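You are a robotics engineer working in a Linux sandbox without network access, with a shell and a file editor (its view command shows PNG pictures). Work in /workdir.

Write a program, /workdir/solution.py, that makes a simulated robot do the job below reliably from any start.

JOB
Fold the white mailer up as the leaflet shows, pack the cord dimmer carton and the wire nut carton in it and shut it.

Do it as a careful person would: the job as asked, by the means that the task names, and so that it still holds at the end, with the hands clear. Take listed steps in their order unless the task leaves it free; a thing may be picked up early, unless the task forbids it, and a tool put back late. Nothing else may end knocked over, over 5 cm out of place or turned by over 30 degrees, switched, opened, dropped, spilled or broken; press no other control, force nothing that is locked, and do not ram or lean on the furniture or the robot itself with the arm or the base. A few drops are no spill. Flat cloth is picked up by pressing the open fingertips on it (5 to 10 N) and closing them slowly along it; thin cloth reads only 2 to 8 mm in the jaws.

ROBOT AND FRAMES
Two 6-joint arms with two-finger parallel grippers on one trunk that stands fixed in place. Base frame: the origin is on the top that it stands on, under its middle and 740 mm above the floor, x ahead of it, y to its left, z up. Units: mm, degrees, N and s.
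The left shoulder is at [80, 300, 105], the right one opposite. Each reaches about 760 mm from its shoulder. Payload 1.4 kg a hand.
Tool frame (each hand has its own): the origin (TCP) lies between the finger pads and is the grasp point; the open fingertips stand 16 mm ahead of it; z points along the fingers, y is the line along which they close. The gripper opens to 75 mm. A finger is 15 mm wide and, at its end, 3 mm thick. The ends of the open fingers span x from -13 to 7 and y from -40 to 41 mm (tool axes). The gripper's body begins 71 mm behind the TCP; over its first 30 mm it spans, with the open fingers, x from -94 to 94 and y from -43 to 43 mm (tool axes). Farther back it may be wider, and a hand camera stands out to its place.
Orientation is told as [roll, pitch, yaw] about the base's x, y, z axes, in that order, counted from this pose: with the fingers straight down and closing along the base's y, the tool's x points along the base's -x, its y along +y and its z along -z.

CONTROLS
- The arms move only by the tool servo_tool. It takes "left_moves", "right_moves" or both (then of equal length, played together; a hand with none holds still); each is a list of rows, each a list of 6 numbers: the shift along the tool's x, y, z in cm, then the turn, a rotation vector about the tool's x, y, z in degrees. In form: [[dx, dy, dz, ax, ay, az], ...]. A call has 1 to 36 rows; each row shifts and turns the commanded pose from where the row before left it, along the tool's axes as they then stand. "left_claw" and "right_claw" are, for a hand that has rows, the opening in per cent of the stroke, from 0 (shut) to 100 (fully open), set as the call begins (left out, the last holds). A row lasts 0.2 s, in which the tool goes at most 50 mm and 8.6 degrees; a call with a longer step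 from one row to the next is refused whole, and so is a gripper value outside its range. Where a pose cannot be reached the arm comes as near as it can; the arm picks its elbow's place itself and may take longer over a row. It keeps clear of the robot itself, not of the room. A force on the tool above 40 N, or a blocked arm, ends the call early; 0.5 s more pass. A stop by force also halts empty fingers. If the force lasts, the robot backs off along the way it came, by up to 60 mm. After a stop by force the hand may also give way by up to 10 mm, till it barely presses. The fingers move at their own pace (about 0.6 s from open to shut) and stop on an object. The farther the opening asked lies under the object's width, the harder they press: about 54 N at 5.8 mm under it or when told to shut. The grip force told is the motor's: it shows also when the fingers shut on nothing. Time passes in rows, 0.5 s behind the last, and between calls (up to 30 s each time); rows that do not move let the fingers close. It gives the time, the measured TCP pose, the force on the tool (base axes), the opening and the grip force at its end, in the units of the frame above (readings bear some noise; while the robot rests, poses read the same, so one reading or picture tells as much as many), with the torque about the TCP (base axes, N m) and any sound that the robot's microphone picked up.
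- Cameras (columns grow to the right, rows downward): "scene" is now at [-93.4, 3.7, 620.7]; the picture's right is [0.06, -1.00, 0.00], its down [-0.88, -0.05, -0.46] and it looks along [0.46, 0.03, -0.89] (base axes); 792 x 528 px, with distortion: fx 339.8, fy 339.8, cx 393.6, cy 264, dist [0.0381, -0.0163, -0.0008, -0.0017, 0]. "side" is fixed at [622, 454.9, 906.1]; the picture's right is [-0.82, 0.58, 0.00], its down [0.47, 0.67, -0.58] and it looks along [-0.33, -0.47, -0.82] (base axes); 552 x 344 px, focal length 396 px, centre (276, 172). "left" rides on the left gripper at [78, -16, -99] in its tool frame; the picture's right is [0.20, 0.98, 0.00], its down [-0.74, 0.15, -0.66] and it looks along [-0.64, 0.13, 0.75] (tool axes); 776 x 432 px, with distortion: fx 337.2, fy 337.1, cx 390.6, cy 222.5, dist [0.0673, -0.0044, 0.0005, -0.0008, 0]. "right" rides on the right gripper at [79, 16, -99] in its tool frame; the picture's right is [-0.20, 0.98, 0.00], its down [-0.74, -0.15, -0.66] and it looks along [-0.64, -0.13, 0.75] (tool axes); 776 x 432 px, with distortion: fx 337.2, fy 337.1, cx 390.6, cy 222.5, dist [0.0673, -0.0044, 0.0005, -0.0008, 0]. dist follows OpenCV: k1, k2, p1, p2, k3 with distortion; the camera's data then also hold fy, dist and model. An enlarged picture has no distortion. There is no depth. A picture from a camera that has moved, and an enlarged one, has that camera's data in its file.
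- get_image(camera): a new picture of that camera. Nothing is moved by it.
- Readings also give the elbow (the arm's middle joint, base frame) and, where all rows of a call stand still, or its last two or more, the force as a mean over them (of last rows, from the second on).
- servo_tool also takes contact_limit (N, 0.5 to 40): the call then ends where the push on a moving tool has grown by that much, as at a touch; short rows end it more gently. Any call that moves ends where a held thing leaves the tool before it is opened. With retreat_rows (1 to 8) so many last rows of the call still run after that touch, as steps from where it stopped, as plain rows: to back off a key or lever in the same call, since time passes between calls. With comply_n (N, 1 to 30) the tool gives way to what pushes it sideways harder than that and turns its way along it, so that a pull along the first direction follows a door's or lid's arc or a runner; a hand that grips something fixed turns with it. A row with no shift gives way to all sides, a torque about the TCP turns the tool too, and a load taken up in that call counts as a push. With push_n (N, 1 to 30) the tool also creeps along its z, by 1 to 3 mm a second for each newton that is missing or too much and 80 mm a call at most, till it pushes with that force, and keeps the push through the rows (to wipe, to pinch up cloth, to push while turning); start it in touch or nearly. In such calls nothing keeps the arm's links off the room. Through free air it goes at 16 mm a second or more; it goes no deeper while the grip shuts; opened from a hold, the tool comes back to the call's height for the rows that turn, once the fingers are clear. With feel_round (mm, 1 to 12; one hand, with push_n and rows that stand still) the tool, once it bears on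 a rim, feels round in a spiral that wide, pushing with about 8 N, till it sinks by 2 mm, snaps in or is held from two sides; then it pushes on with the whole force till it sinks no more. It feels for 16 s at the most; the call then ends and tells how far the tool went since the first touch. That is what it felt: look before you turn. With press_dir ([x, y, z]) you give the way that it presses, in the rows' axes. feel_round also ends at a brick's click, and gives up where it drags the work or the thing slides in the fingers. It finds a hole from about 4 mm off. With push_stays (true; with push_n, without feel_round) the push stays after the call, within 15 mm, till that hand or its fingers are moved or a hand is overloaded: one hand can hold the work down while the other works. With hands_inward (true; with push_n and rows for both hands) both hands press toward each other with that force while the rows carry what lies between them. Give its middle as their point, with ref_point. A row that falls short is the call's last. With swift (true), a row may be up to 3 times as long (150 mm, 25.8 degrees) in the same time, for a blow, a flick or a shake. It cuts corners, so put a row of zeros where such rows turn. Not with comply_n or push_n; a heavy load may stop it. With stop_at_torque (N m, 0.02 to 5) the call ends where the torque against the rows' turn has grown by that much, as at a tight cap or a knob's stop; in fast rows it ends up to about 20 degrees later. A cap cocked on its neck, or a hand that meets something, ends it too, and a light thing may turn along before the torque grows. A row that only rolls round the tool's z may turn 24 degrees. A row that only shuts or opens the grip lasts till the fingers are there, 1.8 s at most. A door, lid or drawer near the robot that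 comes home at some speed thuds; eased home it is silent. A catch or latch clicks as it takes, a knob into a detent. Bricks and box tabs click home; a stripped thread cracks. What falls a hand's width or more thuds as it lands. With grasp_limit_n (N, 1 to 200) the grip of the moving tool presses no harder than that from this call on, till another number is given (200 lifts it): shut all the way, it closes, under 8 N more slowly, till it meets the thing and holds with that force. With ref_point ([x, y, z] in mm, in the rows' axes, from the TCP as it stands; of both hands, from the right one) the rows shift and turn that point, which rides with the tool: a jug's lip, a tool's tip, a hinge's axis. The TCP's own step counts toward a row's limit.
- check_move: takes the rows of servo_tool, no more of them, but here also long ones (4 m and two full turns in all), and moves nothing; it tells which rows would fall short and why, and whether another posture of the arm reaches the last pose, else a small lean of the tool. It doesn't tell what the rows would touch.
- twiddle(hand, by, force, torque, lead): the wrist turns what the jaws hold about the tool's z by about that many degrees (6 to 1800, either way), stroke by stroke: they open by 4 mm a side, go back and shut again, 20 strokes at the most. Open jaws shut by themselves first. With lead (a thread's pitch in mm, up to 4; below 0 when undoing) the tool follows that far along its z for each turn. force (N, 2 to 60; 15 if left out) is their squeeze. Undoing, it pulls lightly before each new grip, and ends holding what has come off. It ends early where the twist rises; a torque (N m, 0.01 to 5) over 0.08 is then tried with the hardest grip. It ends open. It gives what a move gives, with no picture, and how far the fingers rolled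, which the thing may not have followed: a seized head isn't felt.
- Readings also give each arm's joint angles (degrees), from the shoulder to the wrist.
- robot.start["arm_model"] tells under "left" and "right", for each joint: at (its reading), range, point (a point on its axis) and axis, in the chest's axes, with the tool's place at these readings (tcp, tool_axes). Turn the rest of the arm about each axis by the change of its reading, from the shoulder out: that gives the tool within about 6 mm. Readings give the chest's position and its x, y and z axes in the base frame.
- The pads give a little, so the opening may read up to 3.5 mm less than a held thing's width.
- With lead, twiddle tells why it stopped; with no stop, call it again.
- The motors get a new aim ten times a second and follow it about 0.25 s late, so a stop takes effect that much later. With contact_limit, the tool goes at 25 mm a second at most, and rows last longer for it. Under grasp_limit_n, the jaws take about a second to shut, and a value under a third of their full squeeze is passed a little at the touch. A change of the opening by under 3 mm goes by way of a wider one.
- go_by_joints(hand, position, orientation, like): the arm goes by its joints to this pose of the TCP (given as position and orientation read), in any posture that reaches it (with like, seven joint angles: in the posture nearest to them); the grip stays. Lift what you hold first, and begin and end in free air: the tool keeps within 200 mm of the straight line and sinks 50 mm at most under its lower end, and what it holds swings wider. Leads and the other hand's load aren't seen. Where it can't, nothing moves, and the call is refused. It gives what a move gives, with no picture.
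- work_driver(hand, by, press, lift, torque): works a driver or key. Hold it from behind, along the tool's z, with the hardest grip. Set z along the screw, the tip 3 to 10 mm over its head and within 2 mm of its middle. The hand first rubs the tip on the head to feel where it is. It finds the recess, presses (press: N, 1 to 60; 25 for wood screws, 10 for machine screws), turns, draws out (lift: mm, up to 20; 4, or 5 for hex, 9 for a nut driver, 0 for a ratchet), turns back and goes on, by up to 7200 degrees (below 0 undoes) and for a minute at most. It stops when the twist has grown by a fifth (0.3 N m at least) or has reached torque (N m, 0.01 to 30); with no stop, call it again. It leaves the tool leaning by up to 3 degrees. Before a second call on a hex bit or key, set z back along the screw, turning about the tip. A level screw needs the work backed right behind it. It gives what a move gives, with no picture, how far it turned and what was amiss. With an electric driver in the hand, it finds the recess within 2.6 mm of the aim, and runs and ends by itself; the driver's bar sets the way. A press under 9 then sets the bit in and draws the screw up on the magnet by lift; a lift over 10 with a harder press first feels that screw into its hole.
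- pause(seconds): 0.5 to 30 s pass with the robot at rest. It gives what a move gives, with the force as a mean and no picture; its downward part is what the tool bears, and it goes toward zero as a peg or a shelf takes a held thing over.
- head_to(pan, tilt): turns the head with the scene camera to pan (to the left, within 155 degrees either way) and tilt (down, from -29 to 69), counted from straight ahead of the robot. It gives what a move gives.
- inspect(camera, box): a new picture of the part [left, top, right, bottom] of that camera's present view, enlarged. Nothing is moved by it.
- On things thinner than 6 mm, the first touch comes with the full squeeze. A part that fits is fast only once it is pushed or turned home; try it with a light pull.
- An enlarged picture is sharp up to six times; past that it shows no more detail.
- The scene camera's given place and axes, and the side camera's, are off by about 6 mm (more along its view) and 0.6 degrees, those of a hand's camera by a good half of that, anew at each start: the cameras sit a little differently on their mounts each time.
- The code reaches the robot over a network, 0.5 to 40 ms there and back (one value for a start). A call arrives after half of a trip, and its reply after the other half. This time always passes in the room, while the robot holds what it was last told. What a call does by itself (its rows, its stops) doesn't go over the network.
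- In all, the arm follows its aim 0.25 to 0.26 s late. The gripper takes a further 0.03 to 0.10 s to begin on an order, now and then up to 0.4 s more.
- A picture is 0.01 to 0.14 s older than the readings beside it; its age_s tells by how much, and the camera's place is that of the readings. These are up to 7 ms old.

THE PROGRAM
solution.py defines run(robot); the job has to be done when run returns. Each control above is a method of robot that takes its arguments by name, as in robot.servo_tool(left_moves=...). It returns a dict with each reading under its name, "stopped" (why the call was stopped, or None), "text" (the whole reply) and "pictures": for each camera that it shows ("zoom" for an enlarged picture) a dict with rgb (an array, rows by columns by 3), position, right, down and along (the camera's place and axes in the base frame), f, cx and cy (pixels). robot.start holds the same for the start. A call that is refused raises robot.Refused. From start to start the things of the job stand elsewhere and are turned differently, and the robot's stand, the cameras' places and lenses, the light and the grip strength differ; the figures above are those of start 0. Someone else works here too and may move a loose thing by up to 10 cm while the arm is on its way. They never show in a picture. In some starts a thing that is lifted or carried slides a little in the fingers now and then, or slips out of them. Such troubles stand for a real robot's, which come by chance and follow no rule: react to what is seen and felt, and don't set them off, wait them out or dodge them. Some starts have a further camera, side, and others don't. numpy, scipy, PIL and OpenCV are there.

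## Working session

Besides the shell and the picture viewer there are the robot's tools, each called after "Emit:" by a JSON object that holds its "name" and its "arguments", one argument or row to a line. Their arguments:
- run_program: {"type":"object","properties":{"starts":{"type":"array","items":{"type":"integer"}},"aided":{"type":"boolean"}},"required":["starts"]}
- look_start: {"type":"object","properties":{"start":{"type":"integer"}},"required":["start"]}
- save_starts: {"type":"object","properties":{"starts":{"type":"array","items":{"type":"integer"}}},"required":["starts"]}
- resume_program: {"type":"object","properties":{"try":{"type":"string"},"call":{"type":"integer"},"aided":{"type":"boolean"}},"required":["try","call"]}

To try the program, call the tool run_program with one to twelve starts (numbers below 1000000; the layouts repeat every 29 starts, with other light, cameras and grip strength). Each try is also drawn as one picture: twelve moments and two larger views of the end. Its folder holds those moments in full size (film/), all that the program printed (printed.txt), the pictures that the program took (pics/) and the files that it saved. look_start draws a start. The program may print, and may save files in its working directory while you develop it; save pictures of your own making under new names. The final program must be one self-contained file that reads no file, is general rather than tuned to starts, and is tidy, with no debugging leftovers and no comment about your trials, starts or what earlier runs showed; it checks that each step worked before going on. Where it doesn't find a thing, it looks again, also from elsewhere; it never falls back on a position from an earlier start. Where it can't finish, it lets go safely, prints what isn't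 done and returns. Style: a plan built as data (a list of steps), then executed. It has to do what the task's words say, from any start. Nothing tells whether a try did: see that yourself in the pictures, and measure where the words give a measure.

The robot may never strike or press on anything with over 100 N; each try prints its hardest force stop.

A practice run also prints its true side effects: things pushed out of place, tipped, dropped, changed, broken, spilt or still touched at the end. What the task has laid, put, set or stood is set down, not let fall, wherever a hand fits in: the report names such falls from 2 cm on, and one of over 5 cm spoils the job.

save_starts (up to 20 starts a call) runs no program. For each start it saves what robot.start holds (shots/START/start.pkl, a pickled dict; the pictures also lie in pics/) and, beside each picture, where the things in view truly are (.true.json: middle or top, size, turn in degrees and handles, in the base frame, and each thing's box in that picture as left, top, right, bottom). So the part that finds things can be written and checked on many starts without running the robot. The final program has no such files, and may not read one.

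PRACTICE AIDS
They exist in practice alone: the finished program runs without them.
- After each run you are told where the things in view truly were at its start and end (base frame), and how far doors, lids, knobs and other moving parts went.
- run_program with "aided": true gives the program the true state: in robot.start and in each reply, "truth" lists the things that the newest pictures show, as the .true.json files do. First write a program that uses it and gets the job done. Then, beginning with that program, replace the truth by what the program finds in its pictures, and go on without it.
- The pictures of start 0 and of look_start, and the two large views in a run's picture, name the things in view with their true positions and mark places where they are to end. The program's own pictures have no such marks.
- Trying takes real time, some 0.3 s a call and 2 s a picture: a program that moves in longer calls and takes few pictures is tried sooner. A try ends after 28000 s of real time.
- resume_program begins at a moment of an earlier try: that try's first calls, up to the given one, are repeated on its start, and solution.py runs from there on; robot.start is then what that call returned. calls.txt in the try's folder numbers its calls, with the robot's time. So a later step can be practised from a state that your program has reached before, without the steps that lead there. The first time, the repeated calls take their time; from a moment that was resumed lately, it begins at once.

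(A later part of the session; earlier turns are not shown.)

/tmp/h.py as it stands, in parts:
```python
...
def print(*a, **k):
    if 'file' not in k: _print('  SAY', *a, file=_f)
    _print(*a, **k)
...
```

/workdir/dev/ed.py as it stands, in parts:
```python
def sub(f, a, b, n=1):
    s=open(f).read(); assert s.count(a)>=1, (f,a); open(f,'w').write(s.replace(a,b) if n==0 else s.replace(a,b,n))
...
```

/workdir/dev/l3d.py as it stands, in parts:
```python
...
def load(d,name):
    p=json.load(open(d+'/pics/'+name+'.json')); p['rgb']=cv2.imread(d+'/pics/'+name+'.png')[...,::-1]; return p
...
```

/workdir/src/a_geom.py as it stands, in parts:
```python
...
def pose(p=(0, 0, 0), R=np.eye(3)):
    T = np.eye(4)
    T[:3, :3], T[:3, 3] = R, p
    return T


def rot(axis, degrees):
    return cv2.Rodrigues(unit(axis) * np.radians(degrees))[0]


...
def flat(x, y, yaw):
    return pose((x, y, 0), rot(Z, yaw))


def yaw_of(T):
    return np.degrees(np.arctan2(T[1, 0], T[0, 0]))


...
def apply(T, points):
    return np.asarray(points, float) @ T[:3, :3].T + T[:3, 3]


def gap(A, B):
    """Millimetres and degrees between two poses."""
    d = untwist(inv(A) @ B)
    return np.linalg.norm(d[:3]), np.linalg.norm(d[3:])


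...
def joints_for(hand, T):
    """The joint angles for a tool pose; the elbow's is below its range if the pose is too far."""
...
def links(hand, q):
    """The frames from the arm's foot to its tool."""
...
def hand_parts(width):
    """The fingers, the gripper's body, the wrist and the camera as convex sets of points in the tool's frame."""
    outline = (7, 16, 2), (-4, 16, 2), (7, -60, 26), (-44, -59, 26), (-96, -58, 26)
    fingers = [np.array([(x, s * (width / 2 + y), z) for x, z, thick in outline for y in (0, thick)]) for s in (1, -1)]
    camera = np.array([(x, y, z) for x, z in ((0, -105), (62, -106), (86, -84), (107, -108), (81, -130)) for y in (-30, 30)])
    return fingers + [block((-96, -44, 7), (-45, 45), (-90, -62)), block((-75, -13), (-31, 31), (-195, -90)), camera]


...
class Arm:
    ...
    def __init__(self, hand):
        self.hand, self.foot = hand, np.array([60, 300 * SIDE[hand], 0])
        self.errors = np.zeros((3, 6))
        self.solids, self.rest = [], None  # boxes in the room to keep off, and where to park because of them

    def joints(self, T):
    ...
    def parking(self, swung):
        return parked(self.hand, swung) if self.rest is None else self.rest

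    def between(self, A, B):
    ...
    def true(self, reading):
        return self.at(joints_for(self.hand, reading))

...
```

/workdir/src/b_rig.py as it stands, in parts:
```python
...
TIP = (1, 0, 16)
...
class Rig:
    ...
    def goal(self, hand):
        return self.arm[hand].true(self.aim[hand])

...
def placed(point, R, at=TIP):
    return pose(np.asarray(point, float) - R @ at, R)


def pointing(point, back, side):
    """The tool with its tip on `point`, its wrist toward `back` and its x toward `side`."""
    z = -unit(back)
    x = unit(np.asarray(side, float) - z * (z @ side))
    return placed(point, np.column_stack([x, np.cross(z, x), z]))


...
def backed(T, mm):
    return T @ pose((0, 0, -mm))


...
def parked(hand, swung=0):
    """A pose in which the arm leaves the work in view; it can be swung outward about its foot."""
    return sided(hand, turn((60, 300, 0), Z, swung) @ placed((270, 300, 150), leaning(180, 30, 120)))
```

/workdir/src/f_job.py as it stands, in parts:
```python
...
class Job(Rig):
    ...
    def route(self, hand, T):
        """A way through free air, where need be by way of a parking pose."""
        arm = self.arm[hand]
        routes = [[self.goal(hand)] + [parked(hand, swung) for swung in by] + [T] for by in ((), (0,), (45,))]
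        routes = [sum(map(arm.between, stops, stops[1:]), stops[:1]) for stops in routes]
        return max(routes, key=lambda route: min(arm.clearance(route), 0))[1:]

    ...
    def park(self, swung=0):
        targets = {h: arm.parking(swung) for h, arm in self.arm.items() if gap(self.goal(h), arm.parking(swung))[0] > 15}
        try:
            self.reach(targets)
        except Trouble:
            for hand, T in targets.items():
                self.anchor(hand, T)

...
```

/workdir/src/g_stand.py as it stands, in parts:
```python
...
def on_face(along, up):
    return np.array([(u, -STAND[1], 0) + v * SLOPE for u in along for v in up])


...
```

```bash
cd /workdir && cat src/h_fold.py src/i_shut.py
```

```text
# ---------------------------------------------------------------- front wall and back wall

CREASE = np.array([51.5, 0, 1.5])
CORNER_GRIP = pointing((86.5, 66, 1.5), toward(30), toward(120))
MIDDLE_GRIP = pointing((86.5, -25, 1.5), toward(0), toward(-90))
CLEAR_OF_MAST = 340  # how far out the box has to be for its lid to rise past the mast


def front_wall(angle):
    return folded({'front': angle})['front']


def pinch(job, hand, what):
    job.grip(hand, 0)
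    if not 1 < job.width(hand) < 4.5:
        raise Trouble('the %s is not in the fingers' % what)


def release(job, hand, width, back):
    job.grip(hand, width, rows=2)
    job.go(hand, backed(job.goal(hand), back))


def break_front_edge(job):
    """Squeezes the flat front wall between crease and edge and rolls it up, so that its edge stays off the table."""
    def at(angle, width, depth, x=44):
        return job.box @ tool((x, 40, 3 - depth), Y, (-angle, 0), (1, -width / 2, 16))

    job.reach({'left': at(-2.5, 75, -50)}, {'left': 75})
    job.confirm()
    job.go('left', at(-2.5, 75, -8))
    job.go('left', at(-2.5, 75, 14), mm=7)
    job.grip('left', 45, 13, 1)
    width = job.width('left')
    x = apply(inv(job.box) @ job.now('left'), (1, -width / 2, 16))[0]
    if width < 55:
        raise Trouble('the finger missed the edge of the front wall')
    job.go('left', at(13, width, 14, x), deg=3)
    job.wait(5)
    job.go('left', at(6.5, job.width('left'), 12, x), deg=4)
    job.go('left', at(6.5, 75, 10, x), width=75, grasp_limit_n=200)
    job.go('left', at(5, 75, -2, x), at(0, 75, -50, x))


def take_front_wall(job):
    """Wedges a finger under the front wall, pinches it and folds it up, while the other hand holds the blank."""
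    def wedge(x, z):
        return job.box @ placed((x, 70, z), (front_wall(40) @ CORNER_GRIP)[:3, :3], (7, 18, 16))

    def wall(angle):
        return job.box @ front_wall(angle) @ CORNER_GRIP

    hold, first = job.box @ placed((-175, -110, 3), leaning(240, 8, 150)), max(job.angles['front'], 40)
    if job.angles['front'] < 25:
        job.reach({'right': raised(hold, 50), 'left': wedge(126, 40)}, {'right': 10, 'left': 30})
        job.confirm()
        job.go_both({'right': raised(hold, 7), 'left': wedge(124, 6)})
        job.go_both({'right': job.arm['right'].loaded(hold, -22 * Z), 'left': wedge(124, -0.5)}, mm=5)
        for z in (-0.5, 2, 4):  # the fingertip has to go higher if it catches on the table's edge
            job.go('left', wedge(124, z), wedge(106, z), mm=5)
            job.go('left', wall(first), mm=6)
            if gap(job.now('left'), wall(first))[0] < 14:
                break
    else:
        job.reach({'left': backed(wall(first), 45)}, {'left': 50})
        job.confirm()
        job.go('left', wall(first), mm=6)
    pinch(job, 'left', 'front wall')
    job.play({'left': [raised(wall(a), -4) for a in np.linspace(first + 5, 80, 6)]})
    if job.angles['front'] < 25:
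        job.go('right', raised(hold, 60))
    return inv(job.box @ front_wall(80)) @ job.now('left')


def raise_walls(job):
    """With the back wall held flat, swings the floor over onto it by the front wall, and back again."""
    def carrying(box, swing, angle, slide=0):
        return box @ pose(apply(turn(CREASE * [-1, 1, 1], -Y, swing), CREASE) - CREASE + slide * X) @ front_wall(angle) @ grip

    def wall_at(swing):
        return np.interp(swing, (0, 50, 85, 120, 141), (80, 72, 76, 98, 114))

    def swung(swing, strut, push, slide):
        force = job.box[:3, :3] @ rot(-Y, swing) @ (-strut, 0, push)
        return job.arm['left'].loaded(carrying(job.box, swing, wall_at(swing), slide), force, apply(inv(grip), CREASE + 60 * Y))

    grip = take_front_wall(job)
    job.play({'left': [carrying(K, 0, 80) for K in line(job.box, flat(322, -5, -4), 12, 4)]})
    job.box = level(job.now('left') @ inv(carrying(np.eye(4), 0, 80)))
    hold = job.box @ placed((-94, -64, 3), leaning(221, 40, 292))
    job.travel({'right': raised(hold, 60)}, {'right': 0})
    job.go('right', raised(hold, 10), hold)
    job.go('right', job.arm['right'].loaded(hold, -18 * Z))
    job.play({'left': [swung(a, 4 + a / 60, 1 + a / 50, -6) for a in np.linspace(6, 117, 19)]})
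    job.go('right', hold, backed(hold, 55), pose((0, -45, 125)) @ backed(hold, 55), parked('right'))
    job.play({'left': [swung(a, 5, 4, -4) for a in np.linspace(122, 141, 4)]})
    job.wait(9)
    away = CLEAR_OF_MAST - job.box[0, 3]
    job.play({'left': [swung(a, 5, 1, slide) for a, slide in np.linspace((135, 4), (100, away), 6)]
              + [swung(a, 5, -1.5, away) for a in np.linspace(95, 55, 8)]})
    job.box = job.box @ flat(away, 0, 0)
    shift = untwist(inv(job.box) @ flat(305, -10, 0))
    job.play({'left': [carrying(job.box @ twist(shift * k / 9), a, wall_at(a)) for k, a in enumerate(np.linspace(48, 0, 9), 1)]})
    job.box = job.box @ twist(shift)
    job.play({'left': [raised(carrying(job.box, 0, a), -4) for a in np.linspace(85, 120, 6)]})
    job.wait(7)
    job.go('left', carrying(job.box, 0, 75))
    release(job, 'left', 40, 50)


def slide_box(job, hand, grip, path, aside=0, look=True):
    """Pinches the front wall and slides the box along the path. The hand comes and goes along the wall, from `aside`."""
    T = job.box @ front_wall(job.angles['front']) @ grip
    job.reach({hand: T @ pose((aside, 0, -50))}, {hand: 32})
    if look:
        job.confirm()
    job.go(hand, backed(T, 50), T)
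    pinch(job, hand, 'front wall')
    grip = inv(job.box) @ job.now(hand)
    job.play({hand: [K @ grip for K in path]})
    job.box = level(job.now(hand) @ inv(grip))
    release(job, hand, 32, 60)
    job.go(hand, job.goal(hand) @ pose((aside, 0, 0)))


def slide_home(job, **options):
    hand = 'left' if job.box[1, 3] > -50 else 'right'
    slide_box(job, hand, sided(hand, MIDDLE_GRIP), line(job.box, job.home, 12, 6), **options)


def turn_box(job):
    """Turns the box so that its front wall faces the robot."""
    far = -60 < yaw_of(job.box) < 100
    if far:
        slide_box(job, 'left', CORNER_GRIP, line(job.box, flat(min(job.table_edge - 30, 300), 15, 111), 12, 7.2))
    slide_home(job, look=not far)


def bring_back(job):
    """Brings the turned box back if it has strayed. Once its side walls stand, it may lie nearer the table's edge."""
    if job.angles['front'] < 78 or job.angles['lid'] > 20:
        return
    (mm, degrees), border = gap(job.box, job.home), 35 if job.angles['right inner'] > 60 else 47
    if degrees < 60 and (mm > 25 or degrees > 6 or job.box[0, 3] > job.table_edge - border):
        slide_home(job, aside=130)
        job.park()
        job.look()


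# ---------------------------------------------------------------- ears
# From here on, poses are given for the left hand at the turned box; Job.on mirrors them for the right one.

def panel(name, angles):
    return HALF_TURN @ folded(angles)[name]


@contextmanager
def side_held(job, hand, approach, width):
    """Holds the flat side panel down with the other hand, while this one begins at `approach`."""
    other = OTHER[hand]
    hold = job.on(other, placed((0, 180, 3), leaning(90, 20, 90)))
    job.reach({other: backed(hold, 70), hand: approach}, {other: 66, hand: width})
    job.confirm()
    job.go(other, backed(hold, 10), hold, mm=15)
    job.go(other, job.arm[other].loaded(hold, -22 * Z))
    yield
    job.go(other, hold, backed(hold, 70))


def stand_front_wall(job):
    """Pushes the front wall far inward, so that it springs back to upright."""
    def at(angle, off=0):
        F = panel('front', {'front': angle})
        R = leaning(150, np.interp(angle, (70, 120), (34, 16)), 95)
        return job.on('left', poking(apply(F, (103.5, -35, -off)), F[:3, 2], R))

    first = job.angles['front']
    with side_held(job, 'left', raised(at(first, 18), 50), 0):
        job.go('left', at(first, 18), *[at(a) for a in np.linspace(first, 140, 9)])
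        for force, angle in ((12, 146), (20, 150)):
            inward = (job.box @ front_wall(angle))[:3, 2]
            job.go('left', job.arm['left'].loaded(at(angle), force * unit(inward - 0.5 * Z)))
        job.wait(11)
        job.go('left', *[at(a) for a in np.linspace(142, 85, 7)], at(85, 12), raised(at(85, 12), 50))


def fold_back_ear(job, hand):
    """Pushes the ear round low down, where the wall does not give way."""
    def at(angle, off=0):
        F = panel('left back ear', {'back': job.angles['back'], 'left back ear': angle})
        u = np.clip((angle - 15) / 130, 0, 1)
        R = leaning(*[np.interp(angle, (10, 65, 145), v) for v in ((93, 120, 172), (56, 54, 36), (182, 215, 90))])
        point = apply(F, (-63.5 - 8 * u, u - 123, 0)) - off * unit(F[:3, 2] * [1, 1, 0])
        return job.on(hand, poking(point, F[:3, 2], R))

    first = job.angles[hand + ' back ear']
    with side_held(job, hand, backed(at(first, 24), 60), 0):
        job.go(hand, at(first, 24))
        job.go(hand, *[at(a) for a in np.linspace(first, 135, 16)], mm=9, deg=8.4)
        job.wait(9)
        job.go(hand, *[at(a) for a in np.linspace(127, 110, 4)], deg=8.4)
        job.go(hand, raised(at(110), 75))


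def fold_front_ear(job, hand):
    """Pinches the ear and folds it far round, then sets the wall upright by it."""
    def at(angle, wall=min(job.angles['front'], 86)):
        grip = pointing((85.5, -118, 1.5), toward(-8), toward(82))
        F = panel('left front ear', {'front': wall, 'left front ear': angle})
        return job.on(hand, F @ turn(apply(grip, TIP), -X, max(18 - angle, 0)) @ grip)

    first = job.angles[hand + ' front ear']
    with side_held(job, hand, backed(at(first), 60), 48):
        job.go(hand, at(first), at(max(first, 12)))
        job.play({hand: [at(max(first, 18))] * 3}, {hand: 0})
        job.play({hand: [at(a) for a in np.linspace(max(first, 18) + 7, 149, 17)]})
        job.wait(8)
        job.go(hand, *[at(*knot) for knot in np.linspace((142, 87), (115, 94), 5)])
        job.grip(hand, 26, rows=2)
        job.go(hand, backed(at(112, 88), 60))


# ---------------------------------------------------------------- side walls
# The worker's knots: how far out and how high its inner fingertip is, its lean outward and toward the robot, its x.

RAISE = [(194, 25, 52, -3, -12), (183, 50, 53, -2, -12), (167, 75, 50, 5, -12), (150, 93, 46, 15, -12),
         (131, 106, 42, 24, -12), (110, 113, 36, 28, -12), (88, 116, 30, 30, -12), (68, 112, 24, 32, -12)]
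OVER = [(54, 102, 20, 35, -8), (46, 86, 17, 37, -4), (46, 68, 15, 38, 0)]
OVER_AGAIN = [(140, 85, 50, 20, -12), (96, 82, 50, 28, -10), (70, 82, 38, 32, -6), OVER[-1]]
DOWN = [(44, 54, 10, 40, 4), (42, 40, 5, 41, 8), (41, 22, 0, 41, 9)]


def worker(job, hand, knot, width=0):
    out, z, lean_out, lean_in, x = knot
    return job.on(hand, placed((x, out, z), rot(X, -lean_out) @ leaning(180, lean_in, 180), (1, -width / 2, 16)))


def lid_holder(job, hand, angle):
    return job.on(hand, panel('back', {'back': angle}) @ pointing((-156.5, -66, 1.5), toward(250), toward(340)))


def raise_side(job, hand):
    """Raises a side panel and bends it over the ears. The other hand, on the lid, tips the box to let
    a finger under, then holds it down and draws the back wall upright. A panel that has sprung open needs no tipping."""
    other, lean = OTHER[hand], job.angles['back']
    hold, upright = lid_holder(job, other, lean), lid_holder(job, other, max(lean, 84))
    near = turn(apply(backed(hold, 68), TIP), Z, 10 * SIDE[other]) @ backed(hold, 68)
    sprung = job.angles[hand + ' top'] + job.angles[hand + ' inner'] > 50
    first = worker(job, hand, OVER_AGAIN[0], 50) if sprung else worker(job, hand, (250, 60, 48, -3, -12))
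    job.reach({other: near, hand: first}, {other: 50, hand: 50 if sprung else 0})
    job.confirm()
    job.go_both({other: hold, hand: first if sprung else worker(job, hand, (240, 6, 48, -3, -12))})
    pinch(job, other, 'lid')
    if not sprung:
        tipped = job.on(hand, turn((0, -88, 0), X, 5)) @ inv(job.on(hand, np.eye(4))) @ upright
        job.go(other, upright, raised(tipped, 3))
        job.go(hand, worker(job, hand, (197, 5, 48, -3, -12)), mm=10)
    job.go(other, upright, job.arm[other].loaded(upright, -18 * Z), mm=10)
    if not sprung:
        job.go(hand, *[worker(job, hand, knot) for knot in RAISE], mm=12)
        job.go(hand, worker(job, hand, RAISE[-1], 50), width=50, mm=9)
    job.go(other, job.arm[other].loaded(lid_holder(job, other, 91), -13 * Z + 2.5 * job.box[:3, 0]))
    job.go(hand, *[worker(job, hand, knot, 50) for knot in (OVER_AGAIN if sprung else OVER)], mm=12)


def ease(job, hand):
    """Goes from the full squeeze to a light grip. The gripper follows such a change only from a hard squeeze."""
    for _ in range(4):
        job.grip(hand, 0, 8)
        if job.reply[hand + '_grasp_force'] < 17:
            return
        job.grip(hand, 14, rows=1)
        job.grip(hand, 0, rows=1)


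def roll_side(job, hand):
    """Rolls a side wall in, squeezes it, drags its tab down into the slot under a light grip and presses it home."""
    def astride(z):
        return worker(job, hand, (80, z, 0, 39, 9), 10)

    def on_top(z):
        return job.on(hand, placed((0, 84, z), leaning(180, 18, 90), (1.5, 0, 16)))

    other, clicks = OTHER[hand], job.clicks
    raise_side(job, hand)
    job.go(hand, *[worker(job, hand, knot, 50) for knot in DOWN], mm=12)
    for _ in range(2):
        job.go(hand, worker(job, hand, (59, 20, 0, 41, 9), 32), width=32, mm=8)
        job.go(hand, astride(21), width=0)
        ease(job, hand)
        job.go(hand, astride(10), mm=3)
        job.go(hand, astride(14), width=30, grasp_limit_n=200)
        if job.clicks > clicks:
            break
    job.go(hand, backed(job.goal(hand), 80))
    job.go(hand, on_top(100), width=0)
    job.go(hand, on_top(69), on_top(66), job.arm[hand].loaded(on_top(66), -22 * Z))
    job.go(other, lid_holder(job, other, 90), lid_holder(job, other, 83), mm=6)
    job.grip(other, 44)
    job.go(other, backed(lid_holder(job, other, 85), 73))
    job.go(hand, on_top(66), on_top(100))
    if job.clicks == clicks:
        raise Trouble('the tab did not click into its slot')


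# ---------------------------------------------------------------- packing

def packed(job, name):
    """Whether the carton's colour is seen in the box."""
    colour, (length, width, height), under = CARTONS[name]
    view, inside = job.close_view(), apply(job.box, block(range(-46, 47), range(-76, 77), [under + height]))
    return sample(view.tinted(colour), view.project(inside)[None]).sum() > 0.3 * length * width


def fetch(job, name):
    """Brings a carton beside the box in a straight grip. One that cannot be taken so is first set down there."""
    for _ in range(3):
        hand, grip, straight = take(job, name, job.find_carton(name))
        way = straight and carrying_way(job, hand, [job.on(hand, tool((-12, 250, 5), Y))], 25)
        if way:
            job.play({hand: way}, strict=True)
            return hand
        set_down(job, name, hand, grip, [job.on(hand, flat(-12, 235, yaw)) for yaw in (90, 60, 120, 30, 150, 0)])
    raise Trouble('the %s cannot be taken straight' % name)


def pack(job, name):
    """Lifts a carton over the side wall and sets it down inside."""
    if packed(job, name):
        return
    hand, height = fetch(job, name), CARTONS[name].level
    inside, over, beside, low = (job.on(hand, tool(point, Y)) for point in (
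        (-2, 0, height + 5), (-12, 0, 87), (-12, 250, 87), (-12, 250, 30)))
    try:
        job.confirm()
        job.go(hand, beside, over, raised(inside, 45 - height), strict=True)
        job.lower(hand, raised(inside, -1))
    except Trouble:
        if job.width(hand) > 30:
            job.go(hand, *([over, beside] if gap(job.now(hand), low)[0] > 80 else []), low, raised(low, -26))
        raise
    job.grip(hand, job.width(hand) + 6)
    job.go(hand, raised(inside, 45 - height), over, beside)
    job.park()
    job.look()
    if not packed(job, name):
        raise Trouble('the %s is not seen in the box' % name)


# ---------------------------------------------------------------- the lid

@contextmanager
def wall_held(job, hand, approach, width):
    """Holds the box down by a side wall with the other hand, while this one begins at `approach`."""
    def at(y, z):
        return job.on(other, placed((0, y, z), leaning(90, 35, 180), (1.5, 1.5, 16)))

    other = OTHER[hand]
    job.reach({other: at(111, 95), hand: approach}, {other: 0, hand: width})
    job.confirm()
    job.steer({other: line(job.goal(other), at(84, 71))}, (1, 1, 0), rows=2, rounds=2)
    job.go(other, raised(job.goal(other), -7), job.arm[other].loaded(at(84, 66), -24 * Z))
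    if gap(job.now(other), at(84, 66))[0] > 15:
        raise Trouble('the finger slipped off the side wall')
    yield
    job.go(other, at(84, 66), at(111, 95))


def crease_wings(job):
    """Folds both wings as far as a pinch allows, each hand holding the lid for the other."""
    def wing(hand, angle):
        F = panel('left wing', {'back': job.angles['back'], 'left wing': angle})
        return job.on(hand, F @ pointing((-172.5, -105, 1.5), toward(237), toward(327)))

    first = {h: wing(h, job.angles[h + ' wing']) for h in SIDE}
    job.reach({h: backed(T, 45) for h, T in first.items()}, dict.fromkeys(SIDE, 36))
    job.confirm()
    job.go_both(first)
    job.play({h: [T] * 3 for h, T in first.items()}, dict.fromkeys(SIDE, 0))
    job.play({h: [wing(h, a) for a in np.linspace(job.angles[h + ' wing'], 45, 8)] for h in SIDE})
    for hand in SIDE:
        job.play({hand: [wing(hand, a) for a in np.linspace(52, 107, 9)]})
        job.wait(6)
        job.play({hand: [wing(hand, a) for a in np.linspace(100, 45, 9)]})
    job.go_both({h: wing(h, 52) for h in SIDE})
    job.play({h: [wing(h, 52)] * 2 for h in SIDE}, dict.fromkeys(SIDE, 30))
    job.go_both({h: backed(wing(h, 52), 50) for h in SIDE})


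def squeeze_wing(job, hand):
    """Squeezes a wing flat against the lid for a moment, so that it springs back to square."""
    def astride(y):
        return job.on(hand, panel('back', job.angles) @ pointing((-172.5, -y, 1.5), toward(252), toward(342)))

    with wall_held(job, hand, astride(135), 75):
        job.go(hand, astride(50), mm=10)
        job.grip(hand, 0)
        job.go(hand, astride(135), width=min(job.width(hand) + 17, 75), mm=10)


def fold_flap(job):
    """Bends the lid's crease once and folds the flap only so far that it stays springy and holds the lid."""
    def at(lid, flap):
        F = panel('flap', {'back': job.angles['back'], 'lid': lid, 'flap': flap})
        return job.on('left', F @ pointing((-245.6, -48, 1.5), toward(240), toward(330)))

    first = at(job.angles['lid'], job.angles['flap'])
    with wall_held(job, 'left', backed(first, 50), 44):
        job.go('left', first)
        pinch(job, 'left', 'flap')
        knots = (15, 3), (30, 8), (28, 28), (18, 50), (8, 70), (3, 85), (5, 60), (9, 42)
        job.go('left', *[at(*knot) for knot in knots], deg=6)
        release(job, 'left', 30, 50)


def open_lid(job):
    """Hooks a fingertip under the flap from the side and bends the lid back, so that it stands up again."""
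    def at(lid, flap, under=0, out=0):
        F = panel('flap', {'back': job.angles['back'], 'lid': lid, 'flap': flap})
        return job.on('left', placed(apply(F, (-245.6, -72.7 - out, 3 + under)), leaning(90, 52, 240), (7, 0, -4)))

    now = job.angles['lid'], job.angles['flap']
    with wall_held(job, 'left', at(*now, 14, 45), 0):
        job.go('left', at(*now, 14), *[at(*knot) for knot in np.linspace(now, (-45, now[1] - 20), 12)], mm=12)
        job.wait(8)
        job.go('left', *[at(*knot) for knot in np.linspace((-40, now[1] - 20), (20, now[1]), 6)], at(20, now[1], 0, 45))


# The lid's angle, the flap's angle and the tool's lean, with the back wall drawn against its stop.
CURL = ((6, 50, 27), (14, 66, 22), (23, 86, 20), (32, 101, 17), (41, 109, 17))
TUCK = ((48, 112, 17), (55, 110, 17), (62, 105, 17))
DRAWN = 91


def shut_lid(job):
    """Draws the lid down by its flap, tucks the flap in behind the front wall and presses the lid home."""
    def on_flap(lid, flap, tilt, back=DRAWN, along=38, off=0):
        F = panel('flap', {'back': back, 'lid': lid, 'flap': flap})
        return job.on('left', placed(apply(F, (-213.6 - along, -35, -off)), leaning(180, tilt, 90), (1, -25, 16)))

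    def on_lid(lid, tilt, width=62):
        F = panel('lid', {'back': DRAWN, 'lid': lid})
        return job.on('left', placed(apply(F, (-168.5, -35, 0)), leaning(180, tilt, 90), (1, width / 2, 16)))

    if job.angles['lid'] > 25:
        open_lid(job)
        job.park()
        job.look({'lid': 10, 'flap': 40})
    now = job.angles['lid'], job.angles['flap']
    behind, touch = on_flap(*now, 35, job.angles['back'], 42, 16), on_flap(*now, 32, job.angles['back'], 40)
    curl = [touch] + [on_flap(*knot) for knot in CURL]
    with wall_held(job, 'left', pose(-100 * job.box[:3, 1]) @ behind, 50):
        job.go('left', behind, touch)
        if job.steer({'left': [T for A, B in zip(curl, curl[1:]) for T in line(A, B, 6)]}, rows=3) > 4:
            raise Trouble('the lid catches')
        lead = pose(0.9 * (job.goal('left') - curl[-1])[:3, 3])
        job.go('left', *[lead @ on_flap(lid, flap + job.angles['front'] - 86, tilt) for lid, flap, tilt in TUCK], mm=8)
        job.go('left', on_lid(72, 12, 50), on_lid(79, 6, 50), mm=6)
        job.go('left', on_lid(90, -5), width=62, mm=6)
        job.go('left', job.arm['left'].loaded(on_lid(90, -5), -13 * Z, (1, 31, 16)))
        job.wait(10)
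        job.go('left', on_lid(90, -5), raised(on_lid(90, -5), 25), mm=5)
        job.go('left', raised(on_lid(90, 10), 60))


def press_lid(job):
    """Presses the lid down once more if it stands proud."""
    if job.angles['lid'] > 88.5:
        return
    T = job.on('left', poking((-30, 0, 65), Z, leaning(120, 20, 150)))
    job.reach({'left': raised(T, 65)}, {'left': 0})
    job.confirm()
    job.go('left', raised(T, 30), T, job.arm['left'].loaded(T, -13 * Z), mm=8)
    job.wait(10)
    job.go('left', T, raised(T, 65), mm=12)
```

```bash
cd /workdir && cat > dev/l3i.py <<'E'
exec(open('/workdir/dev/L.py').read())
def elb(T,h='left'):
    q=joints_for(h,T); fr=links(h,q); return q.round(), fr[2][:3,3].round(), apply(fr[3],[(-75,0,74)])[0].round(), fr[3][:3,3].round()
UP=rot(X,-27)@Z
for place in (flat(421,186,13),flat(418,183,14)):
  for u in (-165,-110,-55,0):
    g=place@pointing(on_face([u],[262])[0],SLOPE-X,-SLOPE)
    for b in (80,60,40,20,0):
        T=backed(g,b); print(u,b,apply(T,TIP).round(),*elb(T))
  break
B=flat(399.1,-249.4,-94.2); print(apply(B,[(-452,-195,283),(-529,-207,285)]))
track=pickle.load(open('/tmp/track.pkl','rb'))
P={}
for h,T,w,step in track:
    if h=='left': P.setdefault(step,[]).append((T,w))
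for k,v in P.items():
    E=np.array([elb(T)[1] for T,w in v]); M=np.array([elb(T)[2] for T,w in v]); W=np.array([elb(T)[3] for T,w in v]); H=np.array([apply(T,np.vstack(hand_parts(w)))[:,1].max() for T,w in v])
    print('%-42s elbow %d motor %d wrist %d hand %d'%(k,E[:,1].max(),M[:,1].max(),W[:,1].max(),H.max()))
E
python3 dev/l3i.py; python3 - <<'E'
import json
for i in (3,):
    for c in ('scene','side'):
        for t in json.load(open('/workdir/shots/%d/pics/000_%s.true.json'%(i,c)))['things']:
            if not t['name'].startswith('white mailer '): print(c,{k:v for k,v in t.items() if k!='box'})
E
```

```text
-165 80 [194. 183. 284.] [ 71. -39.  97.  89. 132.  83.] [ 13. 437. 311.] [104. 172. 467.] [ 71. 269. 490.]
-165 60 [210. 180. 271.] [ 61. -41. 103.  80. 127.  73.] [-13. 435. 304.] [127. 178. 461.] [ 77. 270. 472.]
-165 40 [225. 177. 259.] [ 54. -42. 108.  72. 122.  66.] [-32. 427. 301.] [146. 181. 452.] [ 84. 266. 457.]
-165 20 [240. 174. 246.] [ 48. -42. 112.  66. 118.  61.] [-45. 417. 300.] [165. 183. 442.] [ 94. 262. 442.]
-165 0 [255. 171. 233.] [ 44. -42. 116.  60. 114.  57.] [-53. 407. 302.] [182. 184. 431.] [105. 257. 428.]
-110 80 [248. 195. 284.] [ 36. -40. 102.  70. 109.  52.] [-61. 387. 308.] [177. 216. 483.] [ 92. 277. 476.]
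-110 60 [263. 192. 271.] [ 32. -39. 106.  65. 106.  49.] [-64. 379. 309.] [194. 215. 471.] [105. 272. 463.]
-110 40 [278. 189. 259.] [ 30. -38. 109.  60. 104.  48.] [-65. 371. 312.] [210. 214. 459.] [119. 266. 450.]
-110 20 [294. 186. 246.] [ 28. -37. 112.  55. 103.  46.] [-63. 365. 316.] [225. 213. 447.] [133. 262. 437.]
-110 0 [309. 183. 233.] [ 26. -35. 115.  51. 101.  45.] [-59. 359. 320.] [241. 211. 434.] [147. 257. 424.]
-55 80 [301. 208. 284.] [ 18. -33. 101.  61.  95.  40.] [-58. 339. 326.] [236. 242. 485.] [136. 275. 474.]
-55 60 [317. 205. 271.] [ 18. -32. 104.  57.  95.  40.] [-54. 336. 329.] [251. 240. 473.] [151. 271. 461.]
-55 40 [332. 202. 259.] [ 17. -30. 107.  53.  94.  39.] [-48. 333. 333.] [266. 237. 460.] [166. 268. 449.]
-55 20 [347. 199. 246.] [ 16. -28. 109.  48.  94.  39.] [-41. 330. 337.] [282. 234. 447.] [181. 264. 436.]
-55 0 [362. 195. 233.] [ 16. -26. 111.  44.  94.  39.] [-33. 327. 342.] [297. 232. 435.] [196. 261. 423.]
0 80 [355. 220. 284.] [  9. -24.  98.  56.  88.  35.] [-27. 314. 346.] [291. 262. 485.] [187. 279. 474.]
0 60 [370. 217. 271.] [ 10. -23. 100.  52.  89.  35.] [-20. 314. 349.] [306. 258. 473.] [203. 276. 461.]
0 40 [386. 214. 259.] [ 10. -21. 102.  48.  89.  35.] [-12. 312. 352.] [321. 255. 460.] [218. 273. 448.]
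0 20 [401. 211. 246.] [ 10. -18. 104.  44.  89.  35.] [ -2. 311. 355.] [336. 252. 447.] [233. 270. 436.]
0 0 [416. 208. 233.] [ 10. -16. 105.  40.  89.  35.] [  8. 309. 359.] [351. 249. 435.] [248. 267. 423.]
[[237.73 215.67 283.  ]
 [231.4  293.34 285.  ]]
survey the table                           elbow 337 motor 403 wrist 364 hand 486
draw the blank between the hands           elbow 349 motor 402 wrist 352 hand 466
break the crease of the front wall         elbow 337 motor 392 wrist 352 hand 472
raise the front wall and the back wall     elbow 413 motor 243 wrist 271 hand 406
turn the box round                         elbow 375 motor 243 wrist 271 hand 406
stand the front wall upright               elbow 360 motor 243 wrist 271 hand 406
fold the left back ear in                  elbow 350 motor 331 wrist 326 hand 406
fold the left front ear in                 elbow 341 motor 243 wrist 271 hand 406
fold the right back ear in                 elbow 337 motor 243 wrist 271 hand 406
fold the right front ear in                elbow 337 motor 243 wrist 271 hand 406
roll the left side wall in                 elbow 361 motor 404 wrist 392 hand 426
roll the right side wall in                elbow 337 motor 288 wrist 291 hand 406
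pack the cord dimmer carton                elbow 337 motor 327 wrist 318 hand 467
crease the wings of the lid                elbow 372 motor 264 wrist 272 hand 406
fold the left wing square                  elbow 337 motor 293 wrist 294 hand 406
fold the right wing square                 elbow 337 motor 243 wrist 271 hand 406
fold the flap                              elbow 408 motor 243 wrist 271 hand 406
shut the lid                               elbow 342 motor 243 wrist 271 hand 406
scene {'name': 'white mailer', 'centre': [398.0, -248.0, 2.0], 'size': [176.0, 103.0, 3.0], 'yaw': -4.0, 'tilt': 0, 'foot_top_z': [0.0, 3.0]}
scene {'name': 'cord dimmer carton', 'centre': [732.0, -126.0, 9.0], 'size': [110.0, 50.0, 18.0], 'yaw': -37.0, 'tilt': 0, 'foot_top_z': [0.0, 18.0]}
scene {'name': 'wire nut carton', 'centre': [155.0, -43.0, 9.0], 'size': [75.0, 48.0, 18.0], 'yaw': 110.0, 'tilt': 0, 'foot_top_z': [0.0, 18.0]}
scene {'name': 'mailer leaflet', 'centre': [431.0, 191.0, 133.0], 'size': [420.0, 193.0, 265.0], 'yaw': 13.0, 'tilt': 0, 'foot_top_z': [0.0, 265.0]}
side {'name': 'white mailer', 'centre': [398.0, -248.0, 2.0], 'size': [176.0, 103.0, 3.0], 'yaw': -4.0, 'tilt': 0, 'foot_top_z': [0.0, 3.0]}
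side {'name': 'cord dimmer carton', 'centre': [732.0, -126.0, 9.0], 'size': [110.0, 50.0, 18.0], 'yaw': -37.0, 'tilt': 0, 'foot_top_z': [0.0, 18.0]}
side {'name': 'wire nut carton', 'centre': [155.0, -43.0, 9.0], 'size': [75.0, 48.0, 18.0], 'yaw': 110.0, 'tilt': 0, 'foot_top_z': [0.0, 18.0]}
side {'name': 'mailer leaflet', 'centre': [431.0, 191.0, 133.0], 'size': [420.0, 193.0, 265.0], 'yaw': 13.0, 'tilt': 0, 'foot_top_z': [0.0, 265.0]}
```

```bash
cd /workdir && cat > dev/l3j.py <<'E'
exec(open('/workdir/dev/L.py').read())
def elb(T,h='left'):
    q=joints_for(h,T); fr=links(h,q); return q.round(), fr[2][:3,3].round(), apply(fr[3],[(-75,0,74)])[0].round(), fr[3][:3,3].round()
for f in sorted(glob.glob('runs/092_start3/views/00[1-4]*.pkl')):
    d=pickle.load(open(f,'rb')); r=d['reply']; print(f,d['box'][:2,3],yaw_of(d['box']),r['t'],r['left_position'],r['left_elbow'],r['left_joint angles'])
d=pickle.load(open(sorted(glob.glob('runs/092_start3/views/001*.pkl'))[0],'rb')); B=d['box']
g=flat(421,186,13)@pointing(on_face([-165],[262])[0],SLOPE-X,-SLOPE)
for p in apply(B,[(-452,-195,283),(-529,-207,285)]): print(p,*elb(placed(p,g[:3,:3])))
g=flat(418,183,14)@pointing(on_face([-110],[262])[0],SLOPE-X,-SLOPE); print(*elb(backed(g,80)))
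track=pickle.load(open('/tmp/track.pkl','rb'))
P={}
for h,T,w,step in track:
    if h=='left': P.setdefault(step,[]).append((T,w))
for k in ('raise the front wall and the back wall','fold the flap','roll the left side wall in'):
    print(k)
    for i,(T,w) in enumerate(P[k]):
        q,E,M,W=elb(T)
        if E[1]>380 or M[1]>385: print('  ',i,len(P[k]),apply(T,TIP).round(),q,E,M,[int(elb(pose((dx,dy,0))@T)[1][1]) for dx,dy in ((0,-40),(30,0),(30,-40),(0,30))])
E
python3 dev/l3j.py
```

```text
runs/092_start3/views/001_stand.pkl [ 400. -250.] -96.0 3.3 [396.3, 299.3, 130.6] [191.0, 299.9, 345.0] [0.2, 24.9, 0.0, 72.9, 82.6, 90.2, 0.4]
runs/092_start3/views/002_stand.pkl [ 400. -250.] -96.0 3.3 [396.3, 299.3, 130.6] [191.0, 299.9, 345.0] [0.2, 24.9, 0.0, 72.9, 82.6, 90.2, 0.4]
runs/092_start3/views/003_look.pkl [ 400. -250.] -96.0 17.4 [373.8, 245.2, 193.7] [142.9, 294.9, 361.0] [3.2, 13.9, 0.0, 73.2, 84.7, 80.0, 11.3]
runs/092_start3/views/004_stand.pkl [ 399.13 -249.35] -94.21532606106925 17.4 [373.8, 245.2, 193.7] [142.9, 294.9, 361.0] [3.2, 13.9, 0.0, 73.2, 84.7, 80.0, 11.3]
[253.32 219.91 283.  ] [ 21. -42. 103.  68.  97.  42.] [-85. 354. 303.] [187. 252. 484.] [ 89. 289. 473.]
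[249.43 297.74 285.  ] [-31. -38.  99.  77.  58.   6.] [-63. 226. 312.] [186. 376. 479.] [ 96. 321. 483.]
[ 41. -39. 101.  71. 113.  56.] [-50. 396. 310.] [172. 203. 482.] [ 92. 272. 478.]
raise the front wall and the back wall
   65 115 [184.  81.  97.] [ 67. -29. 133.  43.  91. -32.] [ 18. 398. 337.] [158.  71. 311.] [364, 379, 351, 418]
   66 115 [176.  81.  88.] [ 74. -31. 138.  39.  99. -29.] [ 27. 413. 330.] [127.  72. 298.] [375, 397, 364, 438]
   67 115 [201.  74. 103.] [ 65. -28. 133.  40.  92. -35.] [ 16. 394. 338.] [167.  71. 316.] [362, 375, 347, 413]
fold the flap
   24 55 [286.  47. 185.] [ 39. -36. 140.  11.  61. -56.] [-44. 384. 320.] [229. 163. 352.] [378, 360, 356, 377]
   25 55 [284.  47. 184.] [ 41. -39. 145.   6.  65. -58.] [-48. 395. 312.] [214. 165. 343.] [387, 369, 364, 388]
   26 55 [282.  47. 182.] [ 44. -41. 149.   1.  69. -62.] [-51. 406. 304.] [199. 167. 333.] [395, 378, 371, 400]
   27 55 [289.  47. 182.] [ 44. -41. 152.  -5.  71. -66.] [-51. 408. 303.] [195. 169. 323.] [395, 379, 370, 402]
   28 55 [295.  47. 182.] [ 44. -41. 156. -12.  72. -70.] [-50. 407. 304.] [191. 172. 312.] [392, 377, 367, 403]
   29 55 [302.  47. 181.] [ 44. -39. 159. -19.  72. -74.] [-46. 402. 309.] [192. 174. 301.] [385, 372, 360, 399]
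   30 55 [310.  48. 179.] [ 43. -37. 162. -27.  72. -77.] [-41. 394. 317.] [193. 176. 290.] [376, 363, 350, 393]
   31 55 [313.  48. 177.] [ 43. -34. 165. -36.  72. -81.] [-33. 386. 325.] [191. 179. 276.] [365, 355, 340, 388]
   33 55 [317.  48. 177.] [ 42. -33. 164. -35.  71. -80.] [-32. 382. 327.] [196. 178. 278.] [363, 353, 338, 384]
   34 55 [318.  48. 180.] [ 41. -35. 160. -26.  70. -77.] [-39. 386. 322.] [203. 176. 293.] [370, 357, 345, 384]
   35 55 [318.  47. 183.] [ 40. -35. 155. -18.  68. -73.] [-42. 385. 320.] [211. 174. 308.] [373, 358, 349, 382]
   36 55 [318.  47. 186.] [ 39. -35. 151. -11.  66. -69.] [-43. 382. 321.] [221. 171. 321.] [373, 357, 349, 377]
roll the left side wall in
   11 119 [267. 251.  63.] [-15.  10. 117.  71.  50. -29.] [122. 316. 365.] [393. 388. 173.] [305, 321, 308, 328]
   12 119 [273. 249.  62.] [-17.  13. 117.  72.  46. -28.] [137. 324. 362.] [393. 404. 154.] [310, 328, 313, 338]
   13 119 [273. 244.  35.] [-16.  16. 120.  65.  46. -26.] [148. 326. 359.] [394. 398. 128.] [311, 329, 313, 340]
   14 119 [273. 239.   8.] [-15.  19. 123.  58.  45. -25.] [162. 328. 355.] [395. 392. 102.] [311, 330, 313, 343]
   15 119 [273. 239.   8.] [-15.  19. 123.  58.  45. -25.] [162. 328. 355.] [395. 392. 102.] [311, 330, 313, 343]
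```

```bash
cd /workdir && cat dev/ed.py && cat dev/dry4.py | head -30 && cat > /tmp/e1.py <<'E'
exec(open('/workdir/dev/ed.py').read())
S='/workdir/src/g_stand.py'
sub(A,"""        self.solids, self.rest = [], None  # boxes in the room to keep off, and where to park because of them
""","""        self.solids, self.hemmed_in = [], False  # boxes in the room to keep off; whether they keep it from parking
""")
sub(A,"""        return parked(self.hand, swung) if self.rest is None else self.rest
""","""        return parked(self.hand, 0 if self.solids else swung)
""")
sub(F,"""        targets = {h: arm.parking(swung) for h, arm in self.arm.items() if gap(self.goal(h), arm.parking(swung))[0] > 15}
""","""        targets = {h: arm.parking(swung) for h, arm in self.arm.items()
                   if not arm.hemmed_in and gap(self.goal(h), arm.parking(swung))[0] > 15}
""")
sub(F,"[parked(hand, swung) for swung in by]","[arm.parking(swung) for swung in by]")
E
python3 /tmp/e1.py; grep -n "parked(" src/*.py
```

```text
def sub(f, a, b, n=1):
    s=open(f).read(); assert s.count(a)>=1, (f,a); open(f,'w').write(s.replace(a,b) if n==0 else s.replace(a,b,n))
def cut(f, a, b, new):
    s=open(f).read(); i=s.index(a); j=s.index(b,i) if b else len(s); open(f,'w').write(s[:i]+new+s[j:])
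A,B,C,D,E,F,G,H,I,J=['/workdir/src/'+n for n in 'a_geom.py b_rig.py c_card.py d_see.py e_cal.py f_job.py g_ready.py h_fold.py i_shut.py j_plan.py'.split()]
import sys; L_=sys.argv[1:]; sys.argv=['x']; exec(open('/workdir/dev/dry2.py').read().split("if __name__")[0])
def fold(j):
    j.box=j.home
    for s in PLAN[:17]: dict.update(j.angles,{c:a for c,(a,_) in s.creases.items()})
_cb=Job.clears_box; N=Counter()
def cb(s,p):
    r=_cb(s,p); N[r]+=1; return r
Job.clears_box=cb
for i in L_:
    N.clear(); dry(int(i), PLAN[:5]+[Step('x',fold)]+[s for s in PLAN if s.action is pack]); print('   clears',dict(N))
src/a_geom.py:214:        return parked(self.hand, 0 if self.solids else swung)
src/b_rig.py:173:def parked(hand, swung=0):
src/g_stand.py:89:        job.arm[hand].rest = parked(hand)
src/h_fold.py:97:    job.go('right', hold, backed(hold, 55), pose((0, -45, 125)) @ backed(hold, 55), parked('right'))
```

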